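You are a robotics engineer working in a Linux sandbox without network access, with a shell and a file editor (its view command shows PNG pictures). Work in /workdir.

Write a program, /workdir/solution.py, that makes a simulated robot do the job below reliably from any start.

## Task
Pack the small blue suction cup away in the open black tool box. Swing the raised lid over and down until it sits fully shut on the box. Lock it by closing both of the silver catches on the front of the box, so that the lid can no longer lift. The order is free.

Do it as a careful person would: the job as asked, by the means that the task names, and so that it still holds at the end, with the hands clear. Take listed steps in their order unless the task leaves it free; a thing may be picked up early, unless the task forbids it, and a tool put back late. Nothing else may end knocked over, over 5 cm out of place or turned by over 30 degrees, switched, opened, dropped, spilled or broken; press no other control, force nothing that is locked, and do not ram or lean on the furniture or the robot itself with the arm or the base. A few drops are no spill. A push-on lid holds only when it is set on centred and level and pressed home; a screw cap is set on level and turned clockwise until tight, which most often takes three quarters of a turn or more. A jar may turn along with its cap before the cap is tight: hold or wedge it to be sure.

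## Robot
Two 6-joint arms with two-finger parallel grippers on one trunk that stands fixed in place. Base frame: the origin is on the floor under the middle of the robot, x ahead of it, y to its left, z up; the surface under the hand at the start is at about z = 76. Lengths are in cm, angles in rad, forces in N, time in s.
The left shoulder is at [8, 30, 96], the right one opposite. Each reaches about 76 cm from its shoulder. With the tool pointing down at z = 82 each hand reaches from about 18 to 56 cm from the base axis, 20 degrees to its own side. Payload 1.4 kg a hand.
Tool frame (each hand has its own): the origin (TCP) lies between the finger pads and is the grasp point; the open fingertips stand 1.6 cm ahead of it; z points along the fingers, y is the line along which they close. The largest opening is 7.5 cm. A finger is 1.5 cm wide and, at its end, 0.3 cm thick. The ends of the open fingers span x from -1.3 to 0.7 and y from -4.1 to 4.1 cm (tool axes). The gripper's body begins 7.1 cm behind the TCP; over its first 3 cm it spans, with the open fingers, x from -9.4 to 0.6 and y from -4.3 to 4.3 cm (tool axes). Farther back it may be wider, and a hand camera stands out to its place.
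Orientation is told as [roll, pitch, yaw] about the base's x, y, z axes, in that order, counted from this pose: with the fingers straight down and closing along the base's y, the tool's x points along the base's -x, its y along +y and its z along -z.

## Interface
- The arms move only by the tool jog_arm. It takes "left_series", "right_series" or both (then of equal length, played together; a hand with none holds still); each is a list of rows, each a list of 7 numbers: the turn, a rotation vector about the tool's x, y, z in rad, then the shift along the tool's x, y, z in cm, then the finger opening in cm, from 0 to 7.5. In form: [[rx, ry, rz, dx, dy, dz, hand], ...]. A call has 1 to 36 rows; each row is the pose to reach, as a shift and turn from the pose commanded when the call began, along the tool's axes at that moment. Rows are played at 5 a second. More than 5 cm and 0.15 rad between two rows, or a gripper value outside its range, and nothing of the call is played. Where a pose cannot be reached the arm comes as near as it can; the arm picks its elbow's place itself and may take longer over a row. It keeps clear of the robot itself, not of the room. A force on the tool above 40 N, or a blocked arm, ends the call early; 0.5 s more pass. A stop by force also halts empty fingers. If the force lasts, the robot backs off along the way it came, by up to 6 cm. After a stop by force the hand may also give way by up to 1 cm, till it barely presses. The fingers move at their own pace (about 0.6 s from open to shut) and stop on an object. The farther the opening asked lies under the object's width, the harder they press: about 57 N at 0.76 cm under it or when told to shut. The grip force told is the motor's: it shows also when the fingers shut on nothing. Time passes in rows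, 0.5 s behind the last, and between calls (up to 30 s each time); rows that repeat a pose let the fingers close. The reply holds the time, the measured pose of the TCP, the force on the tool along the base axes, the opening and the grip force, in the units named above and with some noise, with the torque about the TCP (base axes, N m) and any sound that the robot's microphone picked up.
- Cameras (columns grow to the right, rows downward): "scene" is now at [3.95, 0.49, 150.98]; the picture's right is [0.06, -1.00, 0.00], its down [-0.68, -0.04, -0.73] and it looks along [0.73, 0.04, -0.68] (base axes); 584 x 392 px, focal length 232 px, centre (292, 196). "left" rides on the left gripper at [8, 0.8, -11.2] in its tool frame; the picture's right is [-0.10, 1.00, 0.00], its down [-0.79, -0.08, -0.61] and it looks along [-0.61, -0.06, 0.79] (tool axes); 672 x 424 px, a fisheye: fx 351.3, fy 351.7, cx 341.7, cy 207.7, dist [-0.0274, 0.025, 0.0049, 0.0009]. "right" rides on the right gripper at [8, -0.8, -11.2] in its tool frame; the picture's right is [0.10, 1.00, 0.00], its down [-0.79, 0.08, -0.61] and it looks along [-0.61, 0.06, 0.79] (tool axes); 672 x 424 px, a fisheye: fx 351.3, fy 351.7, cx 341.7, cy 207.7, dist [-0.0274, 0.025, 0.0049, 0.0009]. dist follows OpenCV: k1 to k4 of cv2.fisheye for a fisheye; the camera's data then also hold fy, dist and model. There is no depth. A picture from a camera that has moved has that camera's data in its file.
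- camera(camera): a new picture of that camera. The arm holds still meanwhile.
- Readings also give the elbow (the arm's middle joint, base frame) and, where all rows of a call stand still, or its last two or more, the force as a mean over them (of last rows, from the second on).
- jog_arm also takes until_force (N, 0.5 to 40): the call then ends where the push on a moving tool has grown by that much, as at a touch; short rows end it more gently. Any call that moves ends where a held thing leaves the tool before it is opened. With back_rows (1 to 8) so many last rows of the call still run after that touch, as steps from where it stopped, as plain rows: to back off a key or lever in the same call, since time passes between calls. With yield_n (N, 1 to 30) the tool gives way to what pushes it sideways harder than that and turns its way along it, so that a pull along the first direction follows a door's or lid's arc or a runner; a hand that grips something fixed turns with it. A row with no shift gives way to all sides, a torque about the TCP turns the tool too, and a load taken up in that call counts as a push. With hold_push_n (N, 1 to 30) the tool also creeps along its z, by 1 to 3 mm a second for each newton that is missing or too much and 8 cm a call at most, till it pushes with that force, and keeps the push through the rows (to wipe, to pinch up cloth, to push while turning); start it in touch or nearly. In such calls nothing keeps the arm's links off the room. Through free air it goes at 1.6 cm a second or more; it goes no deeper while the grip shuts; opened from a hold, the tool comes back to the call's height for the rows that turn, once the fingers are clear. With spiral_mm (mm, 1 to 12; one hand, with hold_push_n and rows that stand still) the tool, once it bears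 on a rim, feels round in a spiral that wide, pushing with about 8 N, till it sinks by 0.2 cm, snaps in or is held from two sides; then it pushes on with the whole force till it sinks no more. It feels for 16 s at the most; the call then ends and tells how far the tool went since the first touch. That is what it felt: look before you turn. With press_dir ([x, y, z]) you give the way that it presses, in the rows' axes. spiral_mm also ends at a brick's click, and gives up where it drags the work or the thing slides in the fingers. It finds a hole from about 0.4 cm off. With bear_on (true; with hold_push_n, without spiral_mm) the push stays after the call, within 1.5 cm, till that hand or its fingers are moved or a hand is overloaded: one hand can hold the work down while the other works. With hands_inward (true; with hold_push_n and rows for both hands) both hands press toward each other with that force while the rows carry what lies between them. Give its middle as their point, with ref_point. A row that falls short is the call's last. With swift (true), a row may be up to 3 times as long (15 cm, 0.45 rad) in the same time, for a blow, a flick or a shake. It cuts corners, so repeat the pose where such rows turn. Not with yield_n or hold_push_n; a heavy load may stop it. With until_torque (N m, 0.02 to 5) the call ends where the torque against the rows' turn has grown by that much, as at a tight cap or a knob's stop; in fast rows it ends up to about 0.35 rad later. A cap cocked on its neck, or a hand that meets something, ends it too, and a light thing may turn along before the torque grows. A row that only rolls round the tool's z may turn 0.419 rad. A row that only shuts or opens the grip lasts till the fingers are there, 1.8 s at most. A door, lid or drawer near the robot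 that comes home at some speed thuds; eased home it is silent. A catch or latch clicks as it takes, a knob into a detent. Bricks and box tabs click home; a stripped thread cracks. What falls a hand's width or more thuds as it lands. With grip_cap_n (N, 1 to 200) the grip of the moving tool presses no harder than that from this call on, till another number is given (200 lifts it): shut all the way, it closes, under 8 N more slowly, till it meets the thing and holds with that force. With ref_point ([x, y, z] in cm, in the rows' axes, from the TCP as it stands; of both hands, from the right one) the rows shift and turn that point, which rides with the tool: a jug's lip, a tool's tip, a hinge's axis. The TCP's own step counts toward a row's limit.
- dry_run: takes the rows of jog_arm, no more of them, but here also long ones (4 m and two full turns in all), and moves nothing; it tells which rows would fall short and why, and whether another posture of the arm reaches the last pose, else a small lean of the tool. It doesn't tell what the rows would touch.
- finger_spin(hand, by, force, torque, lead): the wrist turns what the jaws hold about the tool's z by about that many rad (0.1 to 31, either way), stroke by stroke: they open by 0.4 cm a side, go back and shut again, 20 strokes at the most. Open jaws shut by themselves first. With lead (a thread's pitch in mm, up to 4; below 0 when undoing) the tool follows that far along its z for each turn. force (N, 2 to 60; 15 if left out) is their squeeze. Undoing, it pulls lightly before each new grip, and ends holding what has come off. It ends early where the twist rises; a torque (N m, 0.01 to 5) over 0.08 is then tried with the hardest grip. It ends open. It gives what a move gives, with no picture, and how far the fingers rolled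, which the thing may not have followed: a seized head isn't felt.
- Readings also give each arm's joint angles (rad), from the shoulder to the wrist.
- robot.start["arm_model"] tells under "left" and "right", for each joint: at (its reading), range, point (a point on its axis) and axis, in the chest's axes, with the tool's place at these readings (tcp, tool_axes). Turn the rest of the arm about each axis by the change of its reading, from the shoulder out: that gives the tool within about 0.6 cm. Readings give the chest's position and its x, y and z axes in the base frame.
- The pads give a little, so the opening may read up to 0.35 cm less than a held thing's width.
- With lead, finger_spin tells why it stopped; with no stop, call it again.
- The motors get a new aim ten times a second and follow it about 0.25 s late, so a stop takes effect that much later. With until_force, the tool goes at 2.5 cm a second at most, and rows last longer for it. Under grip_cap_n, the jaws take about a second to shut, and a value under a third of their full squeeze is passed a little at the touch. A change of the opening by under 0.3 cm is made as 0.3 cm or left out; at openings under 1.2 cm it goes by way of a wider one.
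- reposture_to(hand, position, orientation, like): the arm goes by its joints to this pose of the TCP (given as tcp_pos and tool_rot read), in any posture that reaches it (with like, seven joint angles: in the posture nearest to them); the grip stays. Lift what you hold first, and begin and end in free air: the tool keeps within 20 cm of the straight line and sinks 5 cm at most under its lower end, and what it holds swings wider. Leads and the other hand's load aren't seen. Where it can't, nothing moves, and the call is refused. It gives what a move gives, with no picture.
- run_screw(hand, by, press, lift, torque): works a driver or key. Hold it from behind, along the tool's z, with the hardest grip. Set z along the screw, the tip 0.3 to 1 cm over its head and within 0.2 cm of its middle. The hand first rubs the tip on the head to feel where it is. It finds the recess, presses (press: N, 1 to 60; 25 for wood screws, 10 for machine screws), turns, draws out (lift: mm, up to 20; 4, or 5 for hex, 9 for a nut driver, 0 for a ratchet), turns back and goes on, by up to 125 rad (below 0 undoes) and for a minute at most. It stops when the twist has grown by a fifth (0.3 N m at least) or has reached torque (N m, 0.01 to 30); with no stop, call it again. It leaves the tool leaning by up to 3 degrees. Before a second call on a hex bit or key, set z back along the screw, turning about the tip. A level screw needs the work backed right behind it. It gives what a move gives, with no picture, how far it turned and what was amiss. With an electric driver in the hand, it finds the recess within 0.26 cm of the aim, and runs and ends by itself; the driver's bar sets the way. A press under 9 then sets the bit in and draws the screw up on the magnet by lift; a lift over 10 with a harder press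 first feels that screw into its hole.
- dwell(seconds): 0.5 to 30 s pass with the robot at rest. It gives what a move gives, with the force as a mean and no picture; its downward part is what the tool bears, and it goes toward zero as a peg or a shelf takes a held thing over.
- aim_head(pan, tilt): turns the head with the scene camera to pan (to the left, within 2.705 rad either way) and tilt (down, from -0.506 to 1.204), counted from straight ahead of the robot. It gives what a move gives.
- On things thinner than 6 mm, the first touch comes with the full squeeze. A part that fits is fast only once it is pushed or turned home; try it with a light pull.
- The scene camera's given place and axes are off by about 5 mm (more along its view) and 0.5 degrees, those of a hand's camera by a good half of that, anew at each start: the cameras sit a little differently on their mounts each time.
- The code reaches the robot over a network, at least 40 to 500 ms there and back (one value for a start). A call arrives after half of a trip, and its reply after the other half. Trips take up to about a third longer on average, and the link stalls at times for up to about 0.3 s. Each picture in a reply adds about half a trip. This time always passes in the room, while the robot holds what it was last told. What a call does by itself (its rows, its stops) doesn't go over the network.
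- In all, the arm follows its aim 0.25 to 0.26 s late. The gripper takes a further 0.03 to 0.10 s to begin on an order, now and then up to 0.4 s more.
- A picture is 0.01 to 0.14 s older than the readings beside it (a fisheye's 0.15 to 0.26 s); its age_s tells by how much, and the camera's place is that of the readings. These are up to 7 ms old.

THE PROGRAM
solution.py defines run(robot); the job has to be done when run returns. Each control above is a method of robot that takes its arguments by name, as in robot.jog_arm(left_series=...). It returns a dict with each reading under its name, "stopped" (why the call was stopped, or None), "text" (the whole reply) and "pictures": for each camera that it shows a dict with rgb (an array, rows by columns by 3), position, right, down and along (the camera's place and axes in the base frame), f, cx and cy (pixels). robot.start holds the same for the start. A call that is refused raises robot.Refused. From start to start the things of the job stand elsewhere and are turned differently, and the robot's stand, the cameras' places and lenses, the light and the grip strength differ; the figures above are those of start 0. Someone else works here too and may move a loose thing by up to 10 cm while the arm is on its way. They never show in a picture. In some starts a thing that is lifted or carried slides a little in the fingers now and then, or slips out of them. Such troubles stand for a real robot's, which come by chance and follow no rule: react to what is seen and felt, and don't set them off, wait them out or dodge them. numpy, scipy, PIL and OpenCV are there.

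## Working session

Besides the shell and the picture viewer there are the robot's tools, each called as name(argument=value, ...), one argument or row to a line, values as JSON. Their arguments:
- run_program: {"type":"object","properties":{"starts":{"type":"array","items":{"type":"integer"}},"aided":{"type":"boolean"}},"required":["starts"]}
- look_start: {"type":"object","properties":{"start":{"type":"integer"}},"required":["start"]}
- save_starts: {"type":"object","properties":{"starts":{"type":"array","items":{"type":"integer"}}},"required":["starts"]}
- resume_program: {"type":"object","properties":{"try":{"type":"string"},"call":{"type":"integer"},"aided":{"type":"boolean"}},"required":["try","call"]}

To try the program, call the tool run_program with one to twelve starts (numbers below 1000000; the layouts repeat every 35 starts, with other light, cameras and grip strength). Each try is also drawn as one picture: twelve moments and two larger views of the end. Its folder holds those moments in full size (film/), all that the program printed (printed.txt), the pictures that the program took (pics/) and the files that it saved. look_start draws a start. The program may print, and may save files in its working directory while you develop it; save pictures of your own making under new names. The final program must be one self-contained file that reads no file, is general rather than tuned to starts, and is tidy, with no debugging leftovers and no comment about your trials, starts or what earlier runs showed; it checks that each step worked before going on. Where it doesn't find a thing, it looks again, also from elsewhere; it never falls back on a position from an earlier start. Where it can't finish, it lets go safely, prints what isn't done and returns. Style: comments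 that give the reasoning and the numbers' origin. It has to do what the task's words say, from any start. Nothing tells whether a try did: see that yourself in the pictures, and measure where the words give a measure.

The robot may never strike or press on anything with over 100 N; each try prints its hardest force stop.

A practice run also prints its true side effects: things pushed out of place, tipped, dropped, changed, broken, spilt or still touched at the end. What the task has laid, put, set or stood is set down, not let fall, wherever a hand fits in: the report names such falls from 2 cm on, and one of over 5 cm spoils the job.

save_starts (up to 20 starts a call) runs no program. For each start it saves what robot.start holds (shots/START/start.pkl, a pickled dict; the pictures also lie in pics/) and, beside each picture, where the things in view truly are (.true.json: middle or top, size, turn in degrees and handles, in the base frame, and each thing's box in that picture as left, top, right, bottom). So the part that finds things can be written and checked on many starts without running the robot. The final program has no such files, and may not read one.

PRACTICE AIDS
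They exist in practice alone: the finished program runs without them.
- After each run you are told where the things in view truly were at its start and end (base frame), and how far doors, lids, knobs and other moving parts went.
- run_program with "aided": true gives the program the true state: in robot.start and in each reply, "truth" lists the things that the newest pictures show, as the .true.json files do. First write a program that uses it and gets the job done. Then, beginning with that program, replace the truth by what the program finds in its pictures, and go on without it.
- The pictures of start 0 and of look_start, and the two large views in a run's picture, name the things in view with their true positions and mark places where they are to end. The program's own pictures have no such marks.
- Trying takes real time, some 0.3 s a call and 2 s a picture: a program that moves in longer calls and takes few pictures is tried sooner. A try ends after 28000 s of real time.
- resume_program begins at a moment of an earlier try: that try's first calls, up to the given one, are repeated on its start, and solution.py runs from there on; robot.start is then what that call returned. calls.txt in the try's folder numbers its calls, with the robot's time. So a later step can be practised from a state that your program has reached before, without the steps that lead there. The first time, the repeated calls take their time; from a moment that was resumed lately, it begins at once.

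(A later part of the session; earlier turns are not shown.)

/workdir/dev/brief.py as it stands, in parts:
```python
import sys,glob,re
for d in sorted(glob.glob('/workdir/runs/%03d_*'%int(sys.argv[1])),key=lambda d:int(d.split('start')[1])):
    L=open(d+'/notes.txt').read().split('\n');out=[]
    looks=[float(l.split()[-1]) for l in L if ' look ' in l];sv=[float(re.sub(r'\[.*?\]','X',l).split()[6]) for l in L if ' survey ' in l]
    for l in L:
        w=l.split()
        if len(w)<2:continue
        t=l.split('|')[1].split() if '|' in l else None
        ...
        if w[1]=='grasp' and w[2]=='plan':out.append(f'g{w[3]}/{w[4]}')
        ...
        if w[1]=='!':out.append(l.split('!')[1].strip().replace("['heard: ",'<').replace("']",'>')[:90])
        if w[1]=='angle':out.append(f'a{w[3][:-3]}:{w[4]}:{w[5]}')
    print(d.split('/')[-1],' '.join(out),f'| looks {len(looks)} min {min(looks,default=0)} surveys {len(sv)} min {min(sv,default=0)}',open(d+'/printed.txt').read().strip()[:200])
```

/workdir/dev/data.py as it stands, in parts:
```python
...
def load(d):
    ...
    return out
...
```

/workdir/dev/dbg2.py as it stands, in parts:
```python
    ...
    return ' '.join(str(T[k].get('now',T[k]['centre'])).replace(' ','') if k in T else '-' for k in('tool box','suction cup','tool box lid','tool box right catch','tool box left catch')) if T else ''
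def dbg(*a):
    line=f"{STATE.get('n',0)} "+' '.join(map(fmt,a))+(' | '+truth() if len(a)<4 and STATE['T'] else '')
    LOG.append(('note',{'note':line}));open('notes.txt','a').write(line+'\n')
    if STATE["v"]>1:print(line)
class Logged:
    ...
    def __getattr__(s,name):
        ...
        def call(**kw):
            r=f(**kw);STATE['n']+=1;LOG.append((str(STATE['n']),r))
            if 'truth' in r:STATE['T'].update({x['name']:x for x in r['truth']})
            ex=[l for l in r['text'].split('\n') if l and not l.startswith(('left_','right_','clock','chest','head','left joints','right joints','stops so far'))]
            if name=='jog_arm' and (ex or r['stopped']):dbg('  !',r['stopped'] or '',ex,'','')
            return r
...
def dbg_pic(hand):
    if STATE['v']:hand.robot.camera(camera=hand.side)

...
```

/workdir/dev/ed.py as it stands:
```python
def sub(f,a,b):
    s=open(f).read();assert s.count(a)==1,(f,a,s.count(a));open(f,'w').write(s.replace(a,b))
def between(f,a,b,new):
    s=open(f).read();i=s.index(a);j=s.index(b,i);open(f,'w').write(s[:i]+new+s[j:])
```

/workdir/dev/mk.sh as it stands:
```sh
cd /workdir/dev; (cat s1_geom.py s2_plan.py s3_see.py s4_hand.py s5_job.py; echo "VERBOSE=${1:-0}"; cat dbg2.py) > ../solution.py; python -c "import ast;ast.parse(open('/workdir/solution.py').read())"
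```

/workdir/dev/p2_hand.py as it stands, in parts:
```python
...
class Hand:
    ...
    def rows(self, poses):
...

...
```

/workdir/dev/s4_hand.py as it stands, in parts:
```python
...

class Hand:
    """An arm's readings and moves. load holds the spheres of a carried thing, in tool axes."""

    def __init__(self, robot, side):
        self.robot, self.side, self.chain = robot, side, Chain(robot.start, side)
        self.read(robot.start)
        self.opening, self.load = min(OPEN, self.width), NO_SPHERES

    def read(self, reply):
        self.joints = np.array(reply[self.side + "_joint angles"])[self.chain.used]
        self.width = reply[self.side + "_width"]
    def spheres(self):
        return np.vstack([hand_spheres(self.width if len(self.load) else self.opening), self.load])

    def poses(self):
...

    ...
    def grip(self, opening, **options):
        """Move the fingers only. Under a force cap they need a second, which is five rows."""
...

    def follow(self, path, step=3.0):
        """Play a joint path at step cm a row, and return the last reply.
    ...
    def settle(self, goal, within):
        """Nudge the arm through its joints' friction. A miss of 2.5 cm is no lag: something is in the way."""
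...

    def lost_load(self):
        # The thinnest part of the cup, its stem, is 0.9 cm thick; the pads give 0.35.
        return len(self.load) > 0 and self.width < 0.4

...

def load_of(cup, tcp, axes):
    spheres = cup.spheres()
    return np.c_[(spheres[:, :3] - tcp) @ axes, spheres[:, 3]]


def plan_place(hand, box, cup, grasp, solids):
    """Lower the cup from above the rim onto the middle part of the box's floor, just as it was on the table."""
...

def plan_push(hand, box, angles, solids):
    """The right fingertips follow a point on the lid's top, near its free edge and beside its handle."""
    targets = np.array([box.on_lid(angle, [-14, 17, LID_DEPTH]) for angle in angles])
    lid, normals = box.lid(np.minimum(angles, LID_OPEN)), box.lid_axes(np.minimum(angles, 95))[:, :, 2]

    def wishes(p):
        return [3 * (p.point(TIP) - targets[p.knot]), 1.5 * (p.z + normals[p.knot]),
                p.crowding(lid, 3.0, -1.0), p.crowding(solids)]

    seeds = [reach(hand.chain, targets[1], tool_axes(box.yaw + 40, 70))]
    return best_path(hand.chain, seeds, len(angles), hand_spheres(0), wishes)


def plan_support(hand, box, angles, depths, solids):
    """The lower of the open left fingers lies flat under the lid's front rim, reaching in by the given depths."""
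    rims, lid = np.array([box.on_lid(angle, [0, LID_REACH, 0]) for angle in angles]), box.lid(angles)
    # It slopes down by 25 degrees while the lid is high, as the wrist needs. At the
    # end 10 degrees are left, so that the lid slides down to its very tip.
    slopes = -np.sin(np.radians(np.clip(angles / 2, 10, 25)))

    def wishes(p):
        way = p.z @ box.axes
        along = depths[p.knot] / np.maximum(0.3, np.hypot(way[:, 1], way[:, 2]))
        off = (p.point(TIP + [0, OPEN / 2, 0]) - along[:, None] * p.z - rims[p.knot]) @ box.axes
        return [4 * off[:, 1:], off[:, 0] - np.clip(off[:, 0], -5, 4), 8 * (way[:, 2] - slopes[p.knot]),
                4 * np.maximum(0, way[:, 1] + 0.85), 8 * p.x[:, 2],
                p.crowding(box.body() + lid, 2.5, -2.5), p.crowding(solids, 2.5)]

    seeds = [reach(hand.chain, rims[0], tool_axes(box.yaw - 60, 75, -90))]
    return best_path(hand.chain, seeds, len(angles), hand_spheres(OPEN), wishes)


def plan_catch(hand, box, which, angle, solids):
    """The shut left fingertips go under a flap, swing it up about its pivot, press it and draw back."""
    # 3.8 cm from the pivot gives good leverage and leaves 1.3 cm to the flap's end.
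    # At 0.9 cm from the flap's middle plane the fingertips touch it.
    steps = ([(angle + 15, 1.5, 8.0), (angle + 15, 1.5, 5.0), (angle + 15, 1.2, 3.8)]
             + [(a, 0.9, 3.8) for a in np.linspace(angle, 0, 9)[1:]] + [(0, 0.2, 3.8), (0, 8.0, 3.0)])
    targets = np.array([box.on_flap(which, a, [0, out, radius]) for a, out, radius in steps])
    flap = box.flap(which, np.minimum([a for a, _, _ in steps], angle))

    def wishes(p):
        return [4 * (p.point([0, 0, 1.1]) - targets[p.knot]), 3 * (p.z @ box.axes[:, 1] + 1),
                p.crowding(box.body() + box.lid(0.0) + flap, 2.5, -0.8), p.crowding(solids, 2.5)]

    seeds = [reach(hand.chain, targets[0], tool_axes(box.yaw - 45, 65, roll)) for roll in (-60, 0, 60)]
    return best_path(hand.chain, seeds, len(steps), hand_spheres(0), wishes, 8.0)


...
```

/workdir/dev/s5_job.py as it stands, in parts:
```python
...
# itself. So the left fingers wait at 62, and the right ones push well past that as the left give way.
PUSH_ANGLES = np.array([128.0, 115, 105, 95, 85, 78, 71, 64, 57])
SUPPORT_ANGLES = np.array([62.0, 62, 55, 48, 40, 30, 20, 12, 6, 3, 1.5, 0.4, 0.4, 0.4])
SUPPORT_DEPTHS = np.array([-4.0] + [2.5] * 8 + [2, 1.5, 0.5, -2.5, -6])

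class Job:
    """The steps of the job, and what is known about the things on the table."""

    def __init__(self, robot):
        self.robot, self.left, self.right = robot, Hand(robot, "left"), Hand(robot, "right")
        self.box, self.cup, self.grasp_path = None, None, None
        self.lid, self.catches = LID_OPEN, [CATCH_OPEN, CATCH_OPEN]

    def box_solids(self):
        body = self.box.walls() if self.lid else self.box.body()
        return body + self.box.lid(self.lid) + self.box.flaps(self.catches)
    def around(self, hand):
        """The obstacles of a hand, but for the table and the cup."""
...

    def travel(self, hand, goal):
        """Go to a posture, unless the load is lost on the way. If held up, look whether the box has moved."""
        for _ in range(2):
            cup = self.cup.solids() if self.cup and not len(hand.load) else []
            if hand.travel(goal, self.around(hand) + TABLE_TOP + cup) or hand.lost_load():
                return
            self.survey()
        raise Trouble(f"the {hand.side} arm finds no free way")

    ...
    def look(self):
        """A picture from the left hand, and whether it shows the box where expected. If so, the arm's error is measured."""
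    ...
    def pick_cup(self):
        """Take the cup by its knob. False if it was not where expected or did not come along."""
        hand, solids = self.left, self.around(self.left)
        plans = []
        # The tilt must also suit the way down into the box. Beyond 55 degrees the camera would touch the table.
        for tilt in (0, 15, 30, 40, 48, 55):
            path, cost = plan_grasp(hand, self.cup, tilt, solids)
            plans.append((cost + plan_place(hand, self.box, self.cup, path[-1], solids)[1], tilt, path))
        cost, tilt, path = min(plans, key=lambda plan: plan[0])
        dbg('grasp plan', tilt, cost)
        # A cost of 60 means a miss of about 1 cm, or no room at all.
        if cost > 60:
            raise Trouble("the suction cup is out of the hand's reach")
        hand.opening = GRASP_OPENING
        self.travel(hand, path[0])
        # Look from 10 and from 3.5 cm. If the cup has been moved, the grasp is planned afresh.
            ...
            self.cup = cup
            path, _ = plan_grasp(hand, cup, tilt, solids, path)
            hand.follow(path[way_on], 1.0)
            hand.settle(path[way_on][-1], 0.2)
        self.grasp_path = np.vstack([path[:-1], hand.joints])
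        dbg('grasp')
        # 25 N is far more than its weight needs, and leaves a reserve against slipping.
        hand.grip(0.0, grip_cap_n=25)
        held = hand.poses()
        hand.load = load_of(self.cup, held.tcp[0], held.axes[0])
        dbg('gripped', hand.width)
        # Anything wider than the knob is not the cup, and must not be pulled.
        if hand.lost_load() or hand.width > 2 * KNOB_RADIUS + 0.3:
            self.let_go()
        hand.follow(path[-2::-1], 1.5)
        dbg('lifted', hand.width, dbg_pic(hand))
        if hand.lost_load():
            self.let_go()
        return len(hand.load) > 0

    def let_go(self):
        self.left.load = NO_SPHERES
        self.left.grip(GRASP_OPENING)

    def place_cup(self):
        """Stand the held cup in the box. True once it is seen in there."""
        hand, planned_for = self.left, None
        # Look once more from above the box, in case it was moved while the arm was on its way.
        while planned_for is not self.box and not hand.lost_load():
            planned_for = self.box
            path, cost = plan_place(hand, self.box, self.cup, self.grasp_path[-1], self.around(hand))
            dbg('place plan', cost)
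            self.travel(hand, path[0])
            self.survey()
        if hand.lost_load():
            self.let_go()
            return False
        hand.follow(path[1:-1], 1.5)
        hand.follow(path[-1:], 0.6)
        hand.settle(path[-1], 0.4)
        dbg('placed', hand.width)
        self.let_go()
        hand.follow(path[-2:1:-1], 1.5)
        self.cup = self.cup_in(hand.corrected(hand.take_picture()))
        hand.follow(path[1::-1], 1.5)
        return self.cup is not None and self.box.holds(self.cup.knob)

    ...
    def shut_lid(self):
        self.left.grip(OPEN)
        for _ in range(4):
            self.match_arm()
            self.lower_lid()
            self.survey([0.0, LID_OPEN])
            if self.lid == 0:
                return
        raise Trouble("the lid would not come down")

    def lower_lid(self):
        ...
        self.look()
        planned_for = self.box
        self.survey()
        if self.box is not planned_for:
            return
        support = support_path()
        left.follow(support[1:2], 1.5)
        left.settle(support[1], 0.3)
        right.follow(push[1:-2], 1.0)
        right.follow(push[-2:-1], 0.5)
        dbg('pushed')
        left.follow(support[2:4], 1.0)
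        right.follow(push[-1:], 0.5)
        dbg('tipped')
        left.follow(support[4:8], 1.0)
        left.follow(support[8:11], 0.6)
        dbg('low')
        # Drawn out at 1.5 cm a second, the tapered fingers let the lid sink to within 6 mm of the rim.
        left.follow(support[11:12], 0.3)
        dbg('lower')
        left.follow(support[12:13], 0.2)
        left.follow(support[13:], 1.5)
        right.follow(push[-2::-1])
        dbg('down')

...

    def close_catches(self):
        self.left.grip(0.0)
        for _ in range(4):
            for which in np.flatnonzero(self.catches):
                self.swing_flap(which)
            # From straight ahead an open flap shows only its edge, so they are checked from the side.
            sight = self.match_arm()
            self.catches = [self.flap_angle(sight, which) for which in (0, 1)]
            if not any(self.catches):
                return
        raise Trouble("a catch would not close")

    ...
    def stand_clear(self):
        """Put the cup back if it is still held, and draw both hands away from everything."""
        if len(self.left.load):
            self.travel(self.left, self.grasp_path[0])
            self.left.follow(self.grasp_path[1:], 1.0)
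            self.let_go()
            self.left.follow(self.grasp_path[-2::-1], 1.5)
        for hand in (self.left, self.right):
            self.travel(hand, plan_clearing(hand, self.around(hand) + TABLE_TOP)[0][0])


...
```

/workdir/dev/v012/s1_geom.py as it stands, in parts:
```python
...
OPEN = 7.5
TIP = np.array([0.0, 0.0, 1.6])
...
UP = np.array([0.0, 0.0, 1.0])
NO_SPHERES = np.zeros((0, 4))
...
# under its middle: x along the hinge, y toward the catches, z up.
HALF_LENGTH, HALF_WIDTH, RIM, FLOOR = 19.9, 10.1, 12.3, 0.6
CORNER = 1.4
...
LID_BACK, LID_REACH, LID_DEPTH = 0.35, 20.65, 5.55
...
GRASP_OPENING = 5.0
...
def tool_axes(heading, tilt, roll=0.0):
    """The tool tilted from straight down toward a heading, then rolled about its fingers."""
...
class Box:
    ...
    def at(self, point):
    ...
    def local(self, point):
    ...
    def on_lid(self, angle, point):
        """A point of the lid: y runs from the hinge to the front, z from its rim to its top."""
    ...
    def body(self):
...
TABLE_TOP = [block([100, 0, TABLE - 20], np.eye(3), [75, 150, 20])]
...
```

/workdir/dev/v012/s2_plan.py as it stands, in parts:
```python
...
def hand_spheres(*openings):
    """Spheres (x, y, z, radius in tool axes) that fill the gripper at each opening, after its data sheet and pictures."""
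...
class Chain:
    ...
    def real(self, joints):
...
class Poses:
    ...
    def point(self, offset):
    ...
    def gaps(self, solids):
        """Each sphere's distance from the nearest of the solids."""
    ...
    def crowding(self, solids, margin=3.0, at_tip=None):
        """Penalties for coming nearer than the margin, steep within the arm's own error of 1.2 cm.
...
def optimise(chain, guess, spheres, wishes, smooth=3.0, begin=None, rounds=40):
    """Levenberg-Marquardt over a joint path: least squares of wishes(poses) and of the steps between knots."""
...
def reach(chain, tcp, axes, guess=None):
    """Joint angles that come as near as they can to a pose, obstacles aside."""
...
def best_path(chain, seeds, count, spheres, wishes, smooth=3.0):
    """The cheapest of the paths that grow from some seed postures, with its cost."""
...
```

```bash
cd /workdir/dev; export OMP_NUM_THREADS=1; python - <<'E'
from ed import *
between('s4_hand.py','def plan_support','def plan_catch','''def plan_support(hand, box, angles, depths, solids):
    """The shut left fingers lie flat under the middle of the lid's front rim, reaching in by the given depths."""
    rims, lid = np.array([box.on_lid(angle, [0, LID_REACH, 0]) for angle in angles]), box.lid(angles)
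    # They slope down by 25 degrees while the lid is high, as the wrist needs. At the end
    # they slope by about their own taper, so that the lid slides down to their very tips.
    slopes = -np.sin(np.radians(np.clip(angles / 2, 12, 25)))

    def wishes(p):
        way = p.z @ box.axes
        along = depths[p.knot] / np.maximum(0.3, np.hypot(way[:, 1], way[:, 2]))
        off = (p.point(TIP) - along[:, None] * p.z - rims[p.knot]) @ box.axes
        return [4 * off[:, 1:], off[:, 0] - np.clip(off[:, 0], -5, 4), 8 * (way[:, 2] - slopes[p.knot]),
                4 * np.maximum(0, way[:, 1] + 0.85), 8 * p.x[:, 2],
                p.crowding(box.body() + lid, 2.5, -2.5), p.crowding(solids, 2.5)]

    seeds = [reach(hand.chain, rims[0], tool_axes(box.yaw - 60, 75, -90))]
    return best_path(hand.chain, seeds, len(angles), hand_spheres(0), wishes)


''')
between('s4_hand.py','def load_of','def plan_push','''def plan_place(hand, box, load, solids, guess=None):
    """Lower the cup from above the rim onto the middle part of the box's floor, just as it was on the table."""
    heights = np.array([13.5, 9.0, 5.0, 2.0, 0.0]) + FLOOR + load.knob_height
    upright = np.array([3, 4, 5, 7, 10])

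    def wishes(p):
        place = box.local(p.point(load.knob))
        beyond = place[:, :2] - np.clip(place[:, :2], [-12, -4], [12, 4])
        over_floor = p.gaps(TABLE_TOP)[:, p.behind > 7] - FLOOR
        return [4 * (place[:, 2] - heights[p.knot]), 2 * beyond, 0.1 * place[:, :2],
                upright[p.knot, None] * (p.axes[:, 2] - load.up),
                p.crowding(solids, 3.0), np.maximum(0, 2.5 - over_floor)]

    spheres = np.vstack([hand_spheres(GRASP_OPENING), load.spheres])
    if guess is not None:
        return optimise(hand.chain, guess, spheres, wishes, 8.0)
    tilt = np.degrees(np.arctan2(-load.up[0], -load.up[2]))
    seeds = [reach(hand.chain, box.at([x, 0, 6]), tool_axes(box.yaw - 10, tilt)) for x in (-8, 2)]
    return best_path(hand.chain, seeds, len(heights), spheres, wishes, 8.0)


''')
sub('s4_hand.py','''class Hand:
    """An arm's readings and moves. load holds the spheres of a carried thing, in tool axes."""
''','''class Load:
    """The cup as it sits in the fingers when they take it in a given posture, all in tool axes."""

    def __init__(self, cup, chain, joints):
        (tcp,), (axes,), _ = chain.real(joints[None])
        self.knob, self.up, self.knob_height = (cup.knob - tcp) @ axes, UP @ axes, cup.knob_height
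        self.spheres = np.c_[(cup.spheres()[:, :3] - tcp) @ axes, cup.spheres()[:, 3]]


class Hand:
    """An arm's readings and moves."""
''')
sub('s4_hand.py','self.opening, self.load = min(OPEN, self.width), NO_SPHERES','self.opening, self.load = min(OPEN, self.width), None')
sub('s4_hand.py','return np.vstack([hand_spheres(self.width if len(self.load) else self.opening), self.load])','return np.vstack([hand_spheres(self.width), self.load.spheres]) if self.load else hand_spheres(self.opening)')
sub('s4_hand.py','return len(self.load) > 0 and self.width < 0.4','return self.load is not None and self.width < 0.4')
f='s5_job.py'
between(f,'SUPPORT_ANGLES =','\n\nclass Job','''SUPPORT_ANGLES = np.array([62.0, 62, 55, 48, 40, 30, 20, 12, 6, 3, 1.4, 1.2, 4.5, 8])
SUPPORT_DEPTHS = np.array([-4.0] + [2.5] * 8 + [1.5, 0.5, -1, -2.5, -6])
''')
sub(f,'if self.cup and not len(hand.load) else','if self.cup and not hand.load else')
sub(f,'''            plans.append((cost + plan_place(hand, self.box, self.cup, path[-1], solids)[1], tilt, path))''','''            cost += plan_place(hand, self.box, Load(self.cup, hand.chain, path[-1]), solids)[1]
            plans.append((cost, tilt, path))''')
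sub(f,'''        held = hand.poses()
        hand.load = load_of(self.cup, held.tcp[0], held.axes[0])
''','''        hand.load = Load(self.cup, hand.chain, hand.joints)
''')
sub(f,'return len(hand.load) > 0','return hand.load is not None')
sub(f,'self.left.load = NO_SPHERES','self.left.load = None')
sub(f,'if len(self.left.load):','if self.left.load:')
sub(f,'plan_place(hand, self.box, self.cup, self.grasp_path[-1], self.around(hand))','plan_place(hand, self.box, hand.load, self.around(hand))')
sub(f,'''        hand.follow(path[1:-1], 1.5)
        hand.follow(path[-1:], 0.6)
        hand.settle(path[-1], 0.4)
''','''        # Stretched out over the box, the arm is off by other amounts than in front of it.
        self.look()
        path, _ = plan_place(hand, self.box, hand.load, self.around(hand), path)
        hand.follow(path[:-1], 1.5)
        hand.follow(path[-1:], 0.6)
''')
sub(f,'''        self.left.grip(OPEN)
        for _ in range(4):''','''        self.left.grip(0.0)
        for _ in range(4):''')
sub(f,'''    def close_catches(self):
        self.left.grip(0.0)
''','''    def close_catches(self):
''')
between(f,'        left.follow(support[8:11], 0.6)','        right.follow(push[-2::-1])','''        left.follow(support[8:10], 0.6)
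        dbg('low')
        # Drawn out slowly, the tapered fingers let the lid sink to about 6 mm over the rim. If they get
        # clamped between the two they drag the light box along, so their way rises again once they should be out.
        left.follow(support[10:13], 0.25)
        dbg('lower')
        left.follow(support[13:], 1.0)
''')
sub('s1_geom.py','19.9, 10.1, 12.3, 0.6','19.9, 10.1, 12.3, 0.5')
E
sh mk.sh 0
```

```text
(no output)
```

run_program(
  starts=[51,60,61,57],
  aided=true,
)

```text
start 51: the program ran to its end; ended at 161 s after 89 calls; force stops 0; side effects: none; picture: runs/015_start51/film.png
truly, at the start (base frame, cm): suction cup middle [40.5, 26.8, 78.1], turned -157.0 degrees; tool box middle [54.7, -13.9, 82.1], turned 178.0 degrees; tool box lid middle [54.2, -31.3, 97.9], turned to 105.0 degrees (shut 0.0, open 105.0); tool box left catch middle [66.3, -0.4, 85.4], turned to 100.0 degrees (shut 0.0, open 100.0); tool box right catch middle [43.9, 0.2, 85.4], turned to 100.0 degrees (shut 0.0, open 100.0); picture frame strut middle [57.5, -67.6, 79.8], turned to 0.0 degrees (shut -88.0, open 0.0); picture frame middle [65.3, -67.6, 81.8], turned 90.0 degrees
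truly, at the end (base frame, cm): tool box middle [54.7, -13.8, 82.2], turned 179.0 degrees; tool box lid middle [54.7, -13.4, 92.6], turned to -0.0 degrees (shut 0.0, open 105.0); tool box left catch middle [66.2, -2.8, 88.6], turned to 0.0 degrees (shut 0.0, open 100.0); tool box right catch middle [43.8, -2.2, 88.6], turned to 0.0 degrees (shut 0.0, open 100.0); picture frame middle [65.3, -67.6, 81.8], turned 90.0 degrees
truly, parts that move: tool box lid turns from 0 (shut) to 105 (open) degrees: 105 at the start, -0 to 105 on the way, -0 at the end; tool box left catch turns from 0 (shut) to 100 (open) degrees: 100 at the start, -0 to 100 on the way, 0 at the end; tool box right catch turns from 0 (shut) to 100 (open) degrees: 100 at the start, -0 to 100 on the way, 0 at the end; picture frame strut turns from -88 (shut) to 0 (open) degrees: 0 at the start, 0 to 0 on the way, 0 at the end; screwdriver swivel cap turns from 0 (shut) to 360 (open) degrees: -0 at the start, -0 to -0 on the way, -0 at the end; sprung arm of the tweezers turns from 4 (shut) to 0 (open) degrees: 4.2 at the start, 4.2 to 4.2 on the way, 4.2 at the end

start 60: the program ran to its end; ended at 173 s after 90 calls; force stops 0; side effects: none; picture: runs/015_start60/film.png
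truly, at the start (base frame, cm): suction cup middle [51.0, 15.9, 78.1], turned -52.0 degrees; tool box middle [57.0, -10.0, 82.1], turned -180.0 degrees; tool box lid middle [57.0, -27.4, 97.9], turned to 105.0 degrees (shut 0.0, open 105.0); tool box left catch middle [68.2, 3.8, 85.4], turned to 100.0 degrees (shut 0.0, open 100.0); tool box right catch middle [45.8, 3.8, 85.4], turned to 100.0 degrees (shut 0.0, open 100.0); picture frame strut middle [57.5, -72.6, 79.8], turned to 0.0 degrees (shut -88.0, open 0.0); picture frame middle [65.3, -72.6, 81.8], turned 90.0 degrees; warming plate middle [78.5, 50.0, 79.4], turned 90.0 degrees
truly, at the end (base frame, cm): tool box middle [57.0, -9.9, 82.2], turned 180.0 degrees; tool box lid middle [57.0, -9.6, 92.6], turned to -0.0 degrees (shut 0.0, open 105.0); tool box left catch middle [68.2, 1.3, 88.6], turned to 0.0 degrees (shut 0.0, open 100.0); tool box right catch middle [45.8, 1.3, 88.6], turned to 0.0 degrees (shut 0.0, open 100.0); picture frame strut middle [57.5, -72.6, 79.8], turned to 0.0 degrees (shut -88.0, open 0.0)
truly, parts that move: tool box lid turns from 0 (shut) to 105 (open) degrees: 105 at the start, -0 to 105 on the way, -0 at the end; tool box left catch turns from 0 (shut) to 100 (open) degrees: 100 at the start, -0 to 100 on the way, 0 at the end; tool box right catch turns from 0 (shut) to 100 (open) degrees: 100 at the start, -0 to 100 on the way, 0 at the end; picture frame strut turns from -88 (shut) to 0 (open) degrees: 0 at the start, 0 to 0 on the way, 0 at the end; screwdriver swivel cap turns from 0 (shut) to 360 (open) degrees: -0 at the start, -0 to -0 on the way, -0 at the end

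start 61: the program ran to its end; ended at 157 s after 91 calls; force stops 0; side effects: none; picture: runs/015_start61/film.png
truly, at the start (base frame, cm): suction cup middle [46.6, 19.4, 78.1], turned -162.0 degrees; tool box middle [56.4, -7.6, 82.1], turned -179.0 degrees; tool box lid middle [56.6, -25.0, 97.9], turned to 105.0 degrees (shut 0.0, open 105.0); tool box left catch middle [67.4, 6.4, 85.4], turned to 100.0 degrees (shut 0.0, open 100.0); tool box right catch middle [45.0, 6.1, 85.4], turned to 100.0 degrees (shut 0.0, open 100.0); picture frame strut middle [57.5, -67.6, 79.8], turned to 0.0 degrees (shut -88.0, open 0.0); picture frame middle [65.3, -67.6, 81.8], turned 90.0 degrees
truly, at the end (base frame, cm): tool box middle [56.4, -7.5, 82.2], turned -179.0 degrees; tool box lid middle [56.4, -7.2, 92.6], turned to -0.0 degrees (shut 0.0, open 105.0); tool box left catch middle [67.4, 3.9, 88.6], turned to 0.0 degrees (shut 0.0, open 100.0); tool box right catch middle [45.0, 3.6, 88.6], turned to 0.0 degrees (shut 0.0, open 100.0); picture frame strut middle [57.5, -67.6, 79.8], turned to 0.0 degrees (shut -88.0, open 0.0); picture frame middle [65.3, -67.6, 81.8], turned 90.0 degrees
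truly, parts that move: tool box lid turns from 0 (shut) to 105 (open) degrees: 105 at the start, -0 to 105 on the way, -0 at the end; tool box left catch turns from 0 (shut) to 100 (open) degrees: 100 at the start, -0 to 100 on the way, 0 at the end; tool box right catch turns from 0 (shut) to 100 (open) degrees: 100 at the start, -0 to 100 on the way, 0 at the end; picture frame strut turns from -88 (shut) to 0 (open) degrees: 0 at the start, 0 to 0 on the way, 0 at the end; screwdriver swivel cap turns from 0 (shut) to 360 (open) degrees: -0 at the start, -0 to -0 on the way, -0 at the end

start 57: the program ran to its end; ended at 153 s after 87 calls; force stops 0; side effects: none; picture: runs/015_start57/film.png
truly, at the start (base frame, cm): suction cup middle [63.6, 17.8, 78.1], turned 26.0 degrees; tool box middle [62.0, 0.0, 82.1], turned -180.0 degrees; tool box lid middle [62.0, -17.4, 97.9], turned to 105.0 degrees (shut 0.0, open 105.0); tool box left catch middle [73.2, 13.8, 85.4], turned to 100.0 degrees (shut 0.0, open 100.0); tool box right catch middle [50.8, 13.8, 85.4], turned to 100.0 degrees (shut 0.0, open 100.0); picture frame strut middle [62.5, -62.6, 79.8], turned to 0.0 degrees (shut -88.0, open 0.0)
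truly, at the end (base frame, cm): tool box middle [62.0, 0.1, 82.2], turned -180.0 degrees; tool box lid middle [62.0, 0.5, 92.6], turned to -0.0 degrees (shut 0.0, open 105.0); tool box left catch middle [73.1, 11.4, 88.6], turned to 0.0 degrees (shut 0.0, open 100.0); tool box right catch middle [50.7, 11.3, 88.6], turned to 0.0 degrees (shut 0.0, open 100.0); picture frame strut middle [62.5, -62.6, 79.8], turned to 0.0 degrees (shut -88.0, open 0.0)
truly, parts that move: tool box lid turns from 0 (shut) to 105 (open) degrees: 105 at the start, -0 to 105 on the way, -0 at the end; tool box left catch turns from 0 (shut) to 100 (open) degrees: 100 at the start, 0 to 100 on the way, 0 at the end; tool box right catch turns from 0 (shut) to 100 (open) degrees: 100 at the start, 0 to 100 on the way, 0 at the end; picture frame strut turns from -88 (shut) to 0 (open) degrees: 0 at the start, 0 to 0 on the way, 0 at the end; screwdriver swivel cap turns from 0 (shut) to 360 (open) degrees: -0 at the start, -0 to -0 on the way, -0 at the end
```

```bash
cd /workdir/dev; python brief.py 15; python t20.py '015*'; grep -h -B3 -A1 " placed" ../runs/015_*/notes.txt | grep -v survey | cut -c1-110
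```

```text
015_start51 cup- cup g48/1.45 cup cup G1.44 L1.44 P1.44 [54.7,-13.7,78.7] cup p64.7 t50.6 l5.1 <thud> l-0.0 <click> <click> a35:27:0.26 a75:27:0.57 | looks 10 min 0.63 surveys 5 min 0.78 
015_start57 cup g40/1.55 cup cup G1.43 L1.43 P1.43 [62.1,0.0,78.8] cup p63.3 t49.3 l5.0 l-0.0 <click> <click> a35:27:0.30 a35:27:0.44 | looks 9 min 0.65 surveys 5 min 0.79 
015_start60 cup- cup g48/1.37 cup cup G1.33 L1.33 P1.33 [56.5,-9.5,78.5] cup p63.3 t52.7 l4.1 l-0.0 <click> <click> a25:27:0.29 a65:27:0.42 | looks 10 min 0.64 surveys 5 min 0.73 
015_start61 cup- cup g48/1.41 cup cup G1.37 L1.39 P1.39 [56.8,-7.7,78.5] cup p69.3 t51.2 l5.8 l-0.0 <click> <click> a25:27:0.26 a75:27:0.59 | looks 10 min 0.61 surveys 5 min 0.75 
start51 place  -0.6@93.3 -   1.2@81.9   1.4@80.0 | lid   0.6@91.8  -1.1@89.5  -2.2@90.3  -3.1@93.4  -1.5@93.5 drag 0.2
start57 place   1.0@94.0 -   0.3@81.2   1.5@79.6 | lid   0.6@92.4  -2.0@89.7  -2.3@90.6  -2.3@93.8  -2.8@93.8 drag 0.1
start60 place  -0.1@92.5 -  -1.1@80.9   0.3@79.4 | lid  -0.7@90.9  -1.6@88.8  -2.8@89.9  -2.9@92.7  -1.6@92.7 drag 0.1
start61 place   1.4@93.7 -   0.8@82.6   2.4@79.9 | lid  -0.3@91.6   0.2@89.3  -3.3@90.1  -2.5@93.2  -2.0@93.1 drag 0.1
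23 place plan 1.12 | [54.7,-13.9,82.1] [39.6,33.9,83.9] 105.0 100.0 100.0
28 look [ 0.37  0.5  -0.75] [-0.5  -0.17 -1.39] 133 0.63
30 placed 1.44 | [54.7,-13.9,82.1] [54.7,-13.7,78.7] 105.0 100.0 100.0
34 cup ([ 54.47 -14.04  80.28] None) | [54.7,-13.9,82.2] [54.7,-13.5,78.5] 105.0 100.0 100.0
--
21 place plan 1.20 | [62.0,0.0,82.1] [61.1,23.2,85.8] 105.0 100.0 100.0
26 look [ 0.57  0.21 -0.34] [-0.1  -0.16 -0.4 ] 121 0.67
28 placed 1.43 | [62.0,0.0,82.1] [62.1,0.0,78.8] 105.0 100.0 100.0
32 cup ([62.83  0.51 80.32] None) | [62.0,0.0,82.2] [62.1,0.0,78.5] 105.0 100.0 100.0
--
22 place plan 1.12 | [57.0,-10.0,82.1] [50.5,22.9,84.1] 105.0 100.0 100.0
27 look [-0.39  0.23 -0.31] [-0.81 -0.83 -0.7 ] 137 0.66
29 placed 1.33 | [57.0,-10.0,82.2] [56.5,-9.5,78.5] 105.0 100.0 100.0
33 cup ([57.15 -9.1  80.18] None) | [57.0,-10.0,82.2] [56.5,-9.5,78.5] 105.0 100.0 100.0
--
25 place plan 1.20 | [56.4,-7.6,82.1] [47.0,26.5,84.4] 105.0 100.0 100.0
30 look [-0.58  0.24 -1.35] [-1.59 -0.61 -0.7 ] 121 0.61
32 placed 1.39 | [56.4,-7.6,82.2] [56.8,-7.7,78.5] 105.0 100.0 100.0
36 cup ([56.64 -9.1  80.12] None) | [56.4,-7.6,82.2] [56.7,-7.7,78.5] 105.0 100.0 100.0
```

```bash
cd /workdir/dev; export OMP_NUM_THREADS=1; python - <<'E'
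from ed import *
f='s5_job.py'
sub(f,'PUSH_ANGLES = np.array([128.0, 115, 105, 95, 85, 78, 71, 64, 57])','PUSH_ANGLES = np.array([128.0, 115, 105, 95, 85, 78, 71, 64, 57, 51])')
between(f,'        right.follow(push[1:-2], 1.0)','        left.follow(support[4:8], 1.0)','''        right.follow(push[1:7], 1.0)
        right.follow(push[7:8], 0.5)
        dbg('pushed')
        for stage in (0, 1):
            left.follow([support[2 + stage]], 1.0)
            right.follow([push[8 + stage]], 0.5)
        dbg('tipped')
''')
sub('dbg2.py',"""            r=f(**kw);STATE['n']+=1;""","""            rows=kw.get('left_series')
            if STATE['v']==3 and STATE.get('carry') and rows and rows[0][6]==0 and np.any(np.array(rows)[:,:6]):
                STATE['left']=STATE.get('left',int(abs(s.start['left_tcp_pos'][0]*1000+s.start['left_tcp_pos'][1]*100))%22+3)
                if 0<STATE['left']<=len(rows):
                    k=STATE['left'];STATE['left']=-1
                    f(left_series=rows[:k]);f(left_series=[[0]*6+[3.5]]*4);kw=dict(left_series=[[0]*7]*6);dbg('DROPPED',k)
                else:STATE['left']-=len(rows)
            r=f(**kw);STATE['n']+=1;""")
sub('dbg2.py',"""def dbg(*a):
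""","""def dbg(*a):
    if a[0]=='gripped':STATE['carry']=1
    if a[0]=='placed':STATE['carry']=0
""")
sub('dbg2.py',"if STATE['v']:hand.robot","if STATE['v']==1:hand.robot")
sub('dbg2.py','if STATE["v"]>1:print','if STATE["v"]==2:print')
sub('brief.py',"        if w[1]=='angle'","        if w[1]=='DROPPED':out.append('DROP')\n        if w[1]=='angle'")
E
sh mk.sh 3
```

```text
(no output)
```

run_program(
  starts=[66,67,69,70,73,75],
  aided=true,
)

```text
start 66: the program ran to its end; ended at 269 s after 155 calls; force stops 0; side effects: suction cup was let fall 4 cm into its place; picture: runs/016_start66/film.png
truly, at the start (base frame, cm): suction cup middle [40.6, 20.9, 78.1], turned -161.0 degrees; tool box middle [60.8, -5.5, 82.1], turned -180.0 degrees; tool box lid middle [60.9, -22.9, 97.9], turned to 105.0 degrees (shut 0.0, open 105.0); tool box left catch middle [71.9, 8.4, 85.4], turned to 100.0 degrees (shut 0.0, open 100.0); tool box right catch middle [49.5, 8.3, 85.4], turned to 100.0 degrees (shut 0.0, open 100.0); picture frame strut middle [57.5, -67.6, 79.8], turned to 0.0 degrees (shut -88.0, open 0.0); picture frame middle [65.3, -67.6, 81.8], turned 90.0 degrees
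truly, at the end (base frame, cm): suction cup middle [37.1, 25.7, 77.4], turned -89.0 degrees; tool box middle [60.8, -5.5, 82.1], turned -180.0 degrees; tool box lid middle [60.9, -22.9, 97.9], turned to 105.0 degrees (shut 0.0, open 105.0); tool box left catch middle [71.9, 8.4, 85.4], turned to 100.0 degrees (shut 0.0, open 100.0); tool box right catch middle [49.5, 8.3, 85.4], turned to 100.0 degrees (shut 0.0, open 100.0); picture frame strut middle [57.5, -67.6, 79.8], turned to 0.0 degrees (shut -88.0, open 0.0); picture frame middle [65.3, -67.6, 81.8], turned 90.0 degrees
truly, parts that move: tool box lid turns from 0 (shut) to 105 (open) degrees: 105 at the start, 105 to 105 on the way, 105 at the end; tool box left catch turns from 0 (shut) to 100 (open) degrees: 100 at the start, 100 to 100 on the way, 100 at the end; tool box right catch turns from 0 (shut) to 100 (open) degrees: 100 at the start, 100 to 100 on the way, 100 at the end; picture frame strut turns from -88 (shut) to 0 (open) degrees: 0 at the start, 0 to 0 on the way, 0 at the end
Stopped: the suction cup would not go into the box. Not done: pack the suction cup, shut the lid, close the catches.

start 67: the program ran to its end; ended at 220 s after 116 calls; force stops 0; side effects: none; picture: runs/016_start67/film.png
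truly, at the start (base frame, cm): suction cup middle [49.2, 15.1, 78.1], turned 147.0 degrees; tool box middle [53.4, -10.3, 82.1], turned -177.0 degrees; tool box lid middle [54.4, -27.7, 97.9], turned to 105.0 degrees (shut 0.0, open 105.0); tool box left catch middle [63.8, 4.2, 85.4], turned to 100.0 degrees (shut 0.0, open 100.0); tool box right catch middle [41.4, 2.9, 85.4], turned to 100.0 degrees (shut 0.0, open 100.0); picture frame strut middle [52.5, -67.6, 79.8], turned to 0.0 degrees (shut -88.0, open 0.0); picture frame middle [60.3, -67.6, 81.8], turned 90.0 degrees; warming plate middle [73.5, 55.0, 79.4], turned 90.0 degrees
truly, at the end (base frame, cm): tool box middle [53.4, -10.3, 82.2], turned -177.0 degrees; tool box lid middle [53.4, -9.9, 92.6], turned to -0.0 degrees (shut 0.0, open 105.0); tool box left catch middle [64.0, 1.6, 88.6], turned to 0.0 degrees (shut 0.0, open 100.0); tool box right catch middle [41.6, 0.3, 88.6], turned to 0.0 degrees (shut 0.0, open 100.0); picture frame strut middle [52.5, -67.6, 79.8], turned to 0.0 degrees (shut -88.0, open 0.0); picture frame middle [60.3, -67.6, 81.8], turned 90.0 degrees
truly, parts that move: tool box lid turns from 0 (shut) to 105 (open) degrees: 105 at the start, -0 to 105 on the way, -0 at the end; tool box left catch turns from 0 (shut) to 100 (open) degrees: 100 at the start, -0 to 100 on the way, 0 at the end; tool box right catch turns from 0 (shut) to 100 (open) degrees: 100 at the start, -0 to 100 on the way, 0 at the end; picture frame strut turns from -88 (shut) to 0 (open) degrees: 0 at the start, 0 to 0 on the way, 0 at the end; screwdriver swivel cap turns from 0 (shut) to 360 (open) degrees: -0 at the start, -0 to -0 on the way, -0 at the end; sprung arm of the tweezers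 turns from 4 (shut) to 0 (open) degrees: 4.2 at the start, 4.2 to 4.2 on the way, 4.2 at the end

start 69: the program ran to its end; ended at 202 s after 112 calls; force stops 0; side effects: none; picture: runs/016_start69/film.png
truly, at the start (base frame, cm): suction cup middle [37.8, 15.6, 78.1], turned 34.0 degrees; tool box middle [52.0, -5.0, 82.1], turned -180.0 degrees; tool box lid middle [52.0, -22.4, 97.9], turned to 105.0 degrees (shut 0.0, open 105.0); tool box left catch middle [63.2, 8.8, 85.4], turned to 100.0 degrees (shut 0.0, open 100.0); tool box right catch middle [40.8, 8.8, 85.4], turned to 100.0 degrees (shut 0.0, open 100.0); picture frame strut middle [52.5, -67.6, 79.8], turned to 0.0 degrees (shut -88.0, open 0.0); warming plate middle [73.5, 55.0, 79.4], turned 90.0 degrees; picture frame middle [60.3, -67.6, 81.8], turned 90.0 degrees
truly, at the end (base frame, cm): tool box middle [52.0, -5.0, 82.2], turned 180.0 degrees; tool box lid middle [52.0, -4.6, 92.6], turned to -0.0 degrees (shut 0.0, open 105.0); tool box left catch middle [63.2, 6.3, 88.6], turned to 0.0 degrees (shut 0.0, open 100.0); tool box right catch middle [40.8, 6.3, 88.6], turned to 0.0 degrees (shut 0.0, open 100.0); picture frame strut middle [52.5, -67.6, 79.8], turned to 0.0 degrees (shut -88.0, open 0.0)
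truly, parts that move: tool box lid turns from 0 (shut) to 105 (open) degrees: 105 at the start, -0 to 105 on the way, -0 at the end; tool box left catch turns from 0 (shut) to 100 (open) degrees: 100 at the start, -0 to 100 on the way, 0 at the end; tool box right catch turns from 0 (shut) to 100 (open) degrees: 100 at the start, -0 to 100 on the way, 0 at the end; picture frame strut turns from -88 (shut) to 0 (open) degrees: 0 at the start, 0 to 0 on the way, 0 at the end; screwdriver swivel cap turns from 0 (shut) to 360 (open) degrees: -0 at the start, -0 to -0 on the way, -0 at the end

start 70: the program ran to its end; ended at 265 s after 159 calls; force stops 0; side effects: none; picture: runs/016_start70/film.png
truly, at the start (base frame, cm): suction cup middle [56.0, 18.9, 78.1], turned -9.0 degrees; tool box middle [58.5, -2.9, 82.1], turned -178.0 degrees; tool box lid middle [59.2, -20.3, 97.9], turned to 105.0 degrees (shut 0.0, open 105.0); tool box left catch middle [69.1, 11.4, 85.4], turned to 100.0 degrees (shut 0.0, open 100.0); tool box right catch middle [46.7, 10.5, 85.4], turned to 100.0 degrees (shut 0.0, open 100.0); picture frame strut middle [57.5, -57.6, 79.8], turned to 0.0 degrees (shut -88.0, open 0.0); picture frame middle [65.3, -57.6, 81.8], turned 90.0 degrees
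truly, at the end (base frame, cm): tool box middle [58.5, -2.9, 82.2], turned -178.0 degrees; tool box lid middle [58.5, -2.5, 92.6], turned to -0.0 degrees (shut 0.0, open 105.0); tool box left catch middle [69.2, 8.8, 88.6], turned to 0.0 degrees (shut 0.0, open 100.0); tool box right catch middle [46.8, 7.9, 88.6], turned to 0.0 degrees (shut 0.0, open 100.0); picture frame strut middle [57.5, -57.6, 79.8], turned to 0.0 degrees (shut -88.0, open 0.0); picture frame middle [65.3, -57.6, 81.8], turned 90.0 degrees
truly, parts that move: tool box lid turns from 0 (shut) to 105 (open) degrees: 105 at the start, -0 to 105 on the way, -0 at the end; tool box left catch turns from 0 (shut) to 100 (open) degrees: 100 at the start, -0 to 100 on the way, 0 at the end; tool box right catch turns from 0 (shut) to 100 (open) degrees: 100 at the start, -0 to 100 on the way, 0 at the end; picture frame strut turns from -88 (shut) to 0 (open) degrees: 0 at the start, 0 to 0 on the way, 0 at the end; screwdriver swivel cap turns from 0 (shut) to 360 (open) degrees: -0 at the start, -0 to -0 on the way, -0 at the end; sprung arm of the tweezers turns from 4 (shut) to 0 (open) degrees: 4.2 at the start, 4.2 to 4.2 on the way, 4.2 at the end

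start 73: the program ran to its end; ended at 171 s after 102 calls; force stops 0; side effects: suction cup was dropped, not set down; suction cup was let fall 17 cm into its place; picture: runs/016_start73/film.png
truly, at the start (base frame, cm): suction cup middle [42.5, 9.7, 78.1], turned -112.0 degrees; tool box middle [62.0, -5.0, 82.1], turned -180.0 degrees; tool box lid middle [62.0, -22.4, 97.9], turned to 105.0 degrees (shut 0.0, open 105.0); tool box left catch middle [73.2, 8.8, 85.4], turned to 100.0 degrees (shut 0.0, open 100.0); tool box right catch middle [50.8, 8.8, 85.4], turned to 100.0 degrees (shut 0.0, open 100.0); picture frame strut middle [62.5, -67.6, 79.8], turned to 0.0 degrees (shut -88.0, open 0.0)
truly, at the end (base frame, cm): tool box middle [62.0, -5.0, 82.2], turned 180.0 degrees; tool box lid middle [62.0, -4.6, 92.6], turned to -0.0 degrees (shut 0.0, open 105.0); tool box left catch middle [73.2, 6.3, 88.6], turned to 0.0 degrees (shut 0.0, open 100.0); tool box right catch middle [50.8, 6.3, 88.6], turned to 0.0 degrees (shut 0.0, open 100.0); picture frame strut middle [62.5, -67.6, 79.8], turned to 0.0 degrees (shut -88.0, open 0.0)
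truly, parts that move: tool box lid turns from 0 (shut) to 105 (open) degrees: 105 at the start, -0 to 105 on the way, -0 at the end; tool box left catch turns from 0 (shut) to 100 (open) degrees: 100 at the start, -0 to 100 on the way, 0 at the end; tool box right catch turns from 0 (shut) to 100 (open) degrees: 100 at the start, -0 to 100 on the way, 0 at the end; picture frame strut turns from -88 (shut) to 0 (open) degrees: 0 at the start, 0 to 0 on the way, 0 at the end; screwdriver swivel cap turns from 0 (shut) to 360 (open) degrees: -0 at the start, -0 to -0 on the way, -0 at the end

start 75: the program ran to its end; ended at 186 s after 96 calls; force stops 0; side effects: suction cup was dropped, not set down; suction cup was let fall 16 cm into its place; picture: runs/016_start75/film.png
truly, at the start (base frame, cm): suction cup middle [42.5, 24.8, 78.1], turned 174.0 degrees; tool box middle [57.0, -5.0, 82.1], turned -180.0 degrees; tool box lid middle [57.0, -22.4, 97.9], turned to 105.0 degrees (shut 0.0, open 105.0); tool box left catch middle [68.2, 8.8, 85.4], turned to 100.0 degrees (shut 0.0, open 100.0); tool box right catch middle [45.8, 8.8, 85.4], turned to 100.0 degrees (shut 0.0, open 100.0); picture frame strut middle [57.5, -67.6, 79.8], turned to 0.0 degrees (shut -88.0, open 0.0)
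truly, at the end (base frame, cm): tool box middle [57.0, -4.9, 82.2], turned -180.0 degrees; tool box lid middle [57.0, -4.6, 92.6], turned to -0.0 degrees (shut 0.0, open 105.0); tool box left catch middle [68.2, 6.3, 88.6], turned to 0.1 degrees (shut 0.0, open 100.0); tool box right catch middle [45.8, 6.3, 88.6], turned to 0.0 degrees (shut 0.0, open 100.0); picture frame strut middle [57.5, -67.6, 79.8], turned to 0.0 degrees (shut -88.0, open 0.0)
truly, parts that move: tool box lid turns from 0 (shut) to 105 (open) degrees: 105 at the start, -0 to 105 on the way, -0 at the end; tool box left catch turns from 0 (shut) to 100 (open) degrees: 100 at the start, 0.1 to 100 on the way, 0.1 at the end; tool box right catch turns from 0 (shut) to 100 (open) degrees: 100 at the start, 0 to 100 on the way, 0 at the end; picture frame strut turns from -88 (shut) to 0 (open) degrees: 0 at the start, 0 to 0 on the way, 0 at the end; screwdriver swivel cap turns from 0 (shut) to 360 (open) degrees: -0 at the start, -0 to -0 on the way, -0 at the end
```

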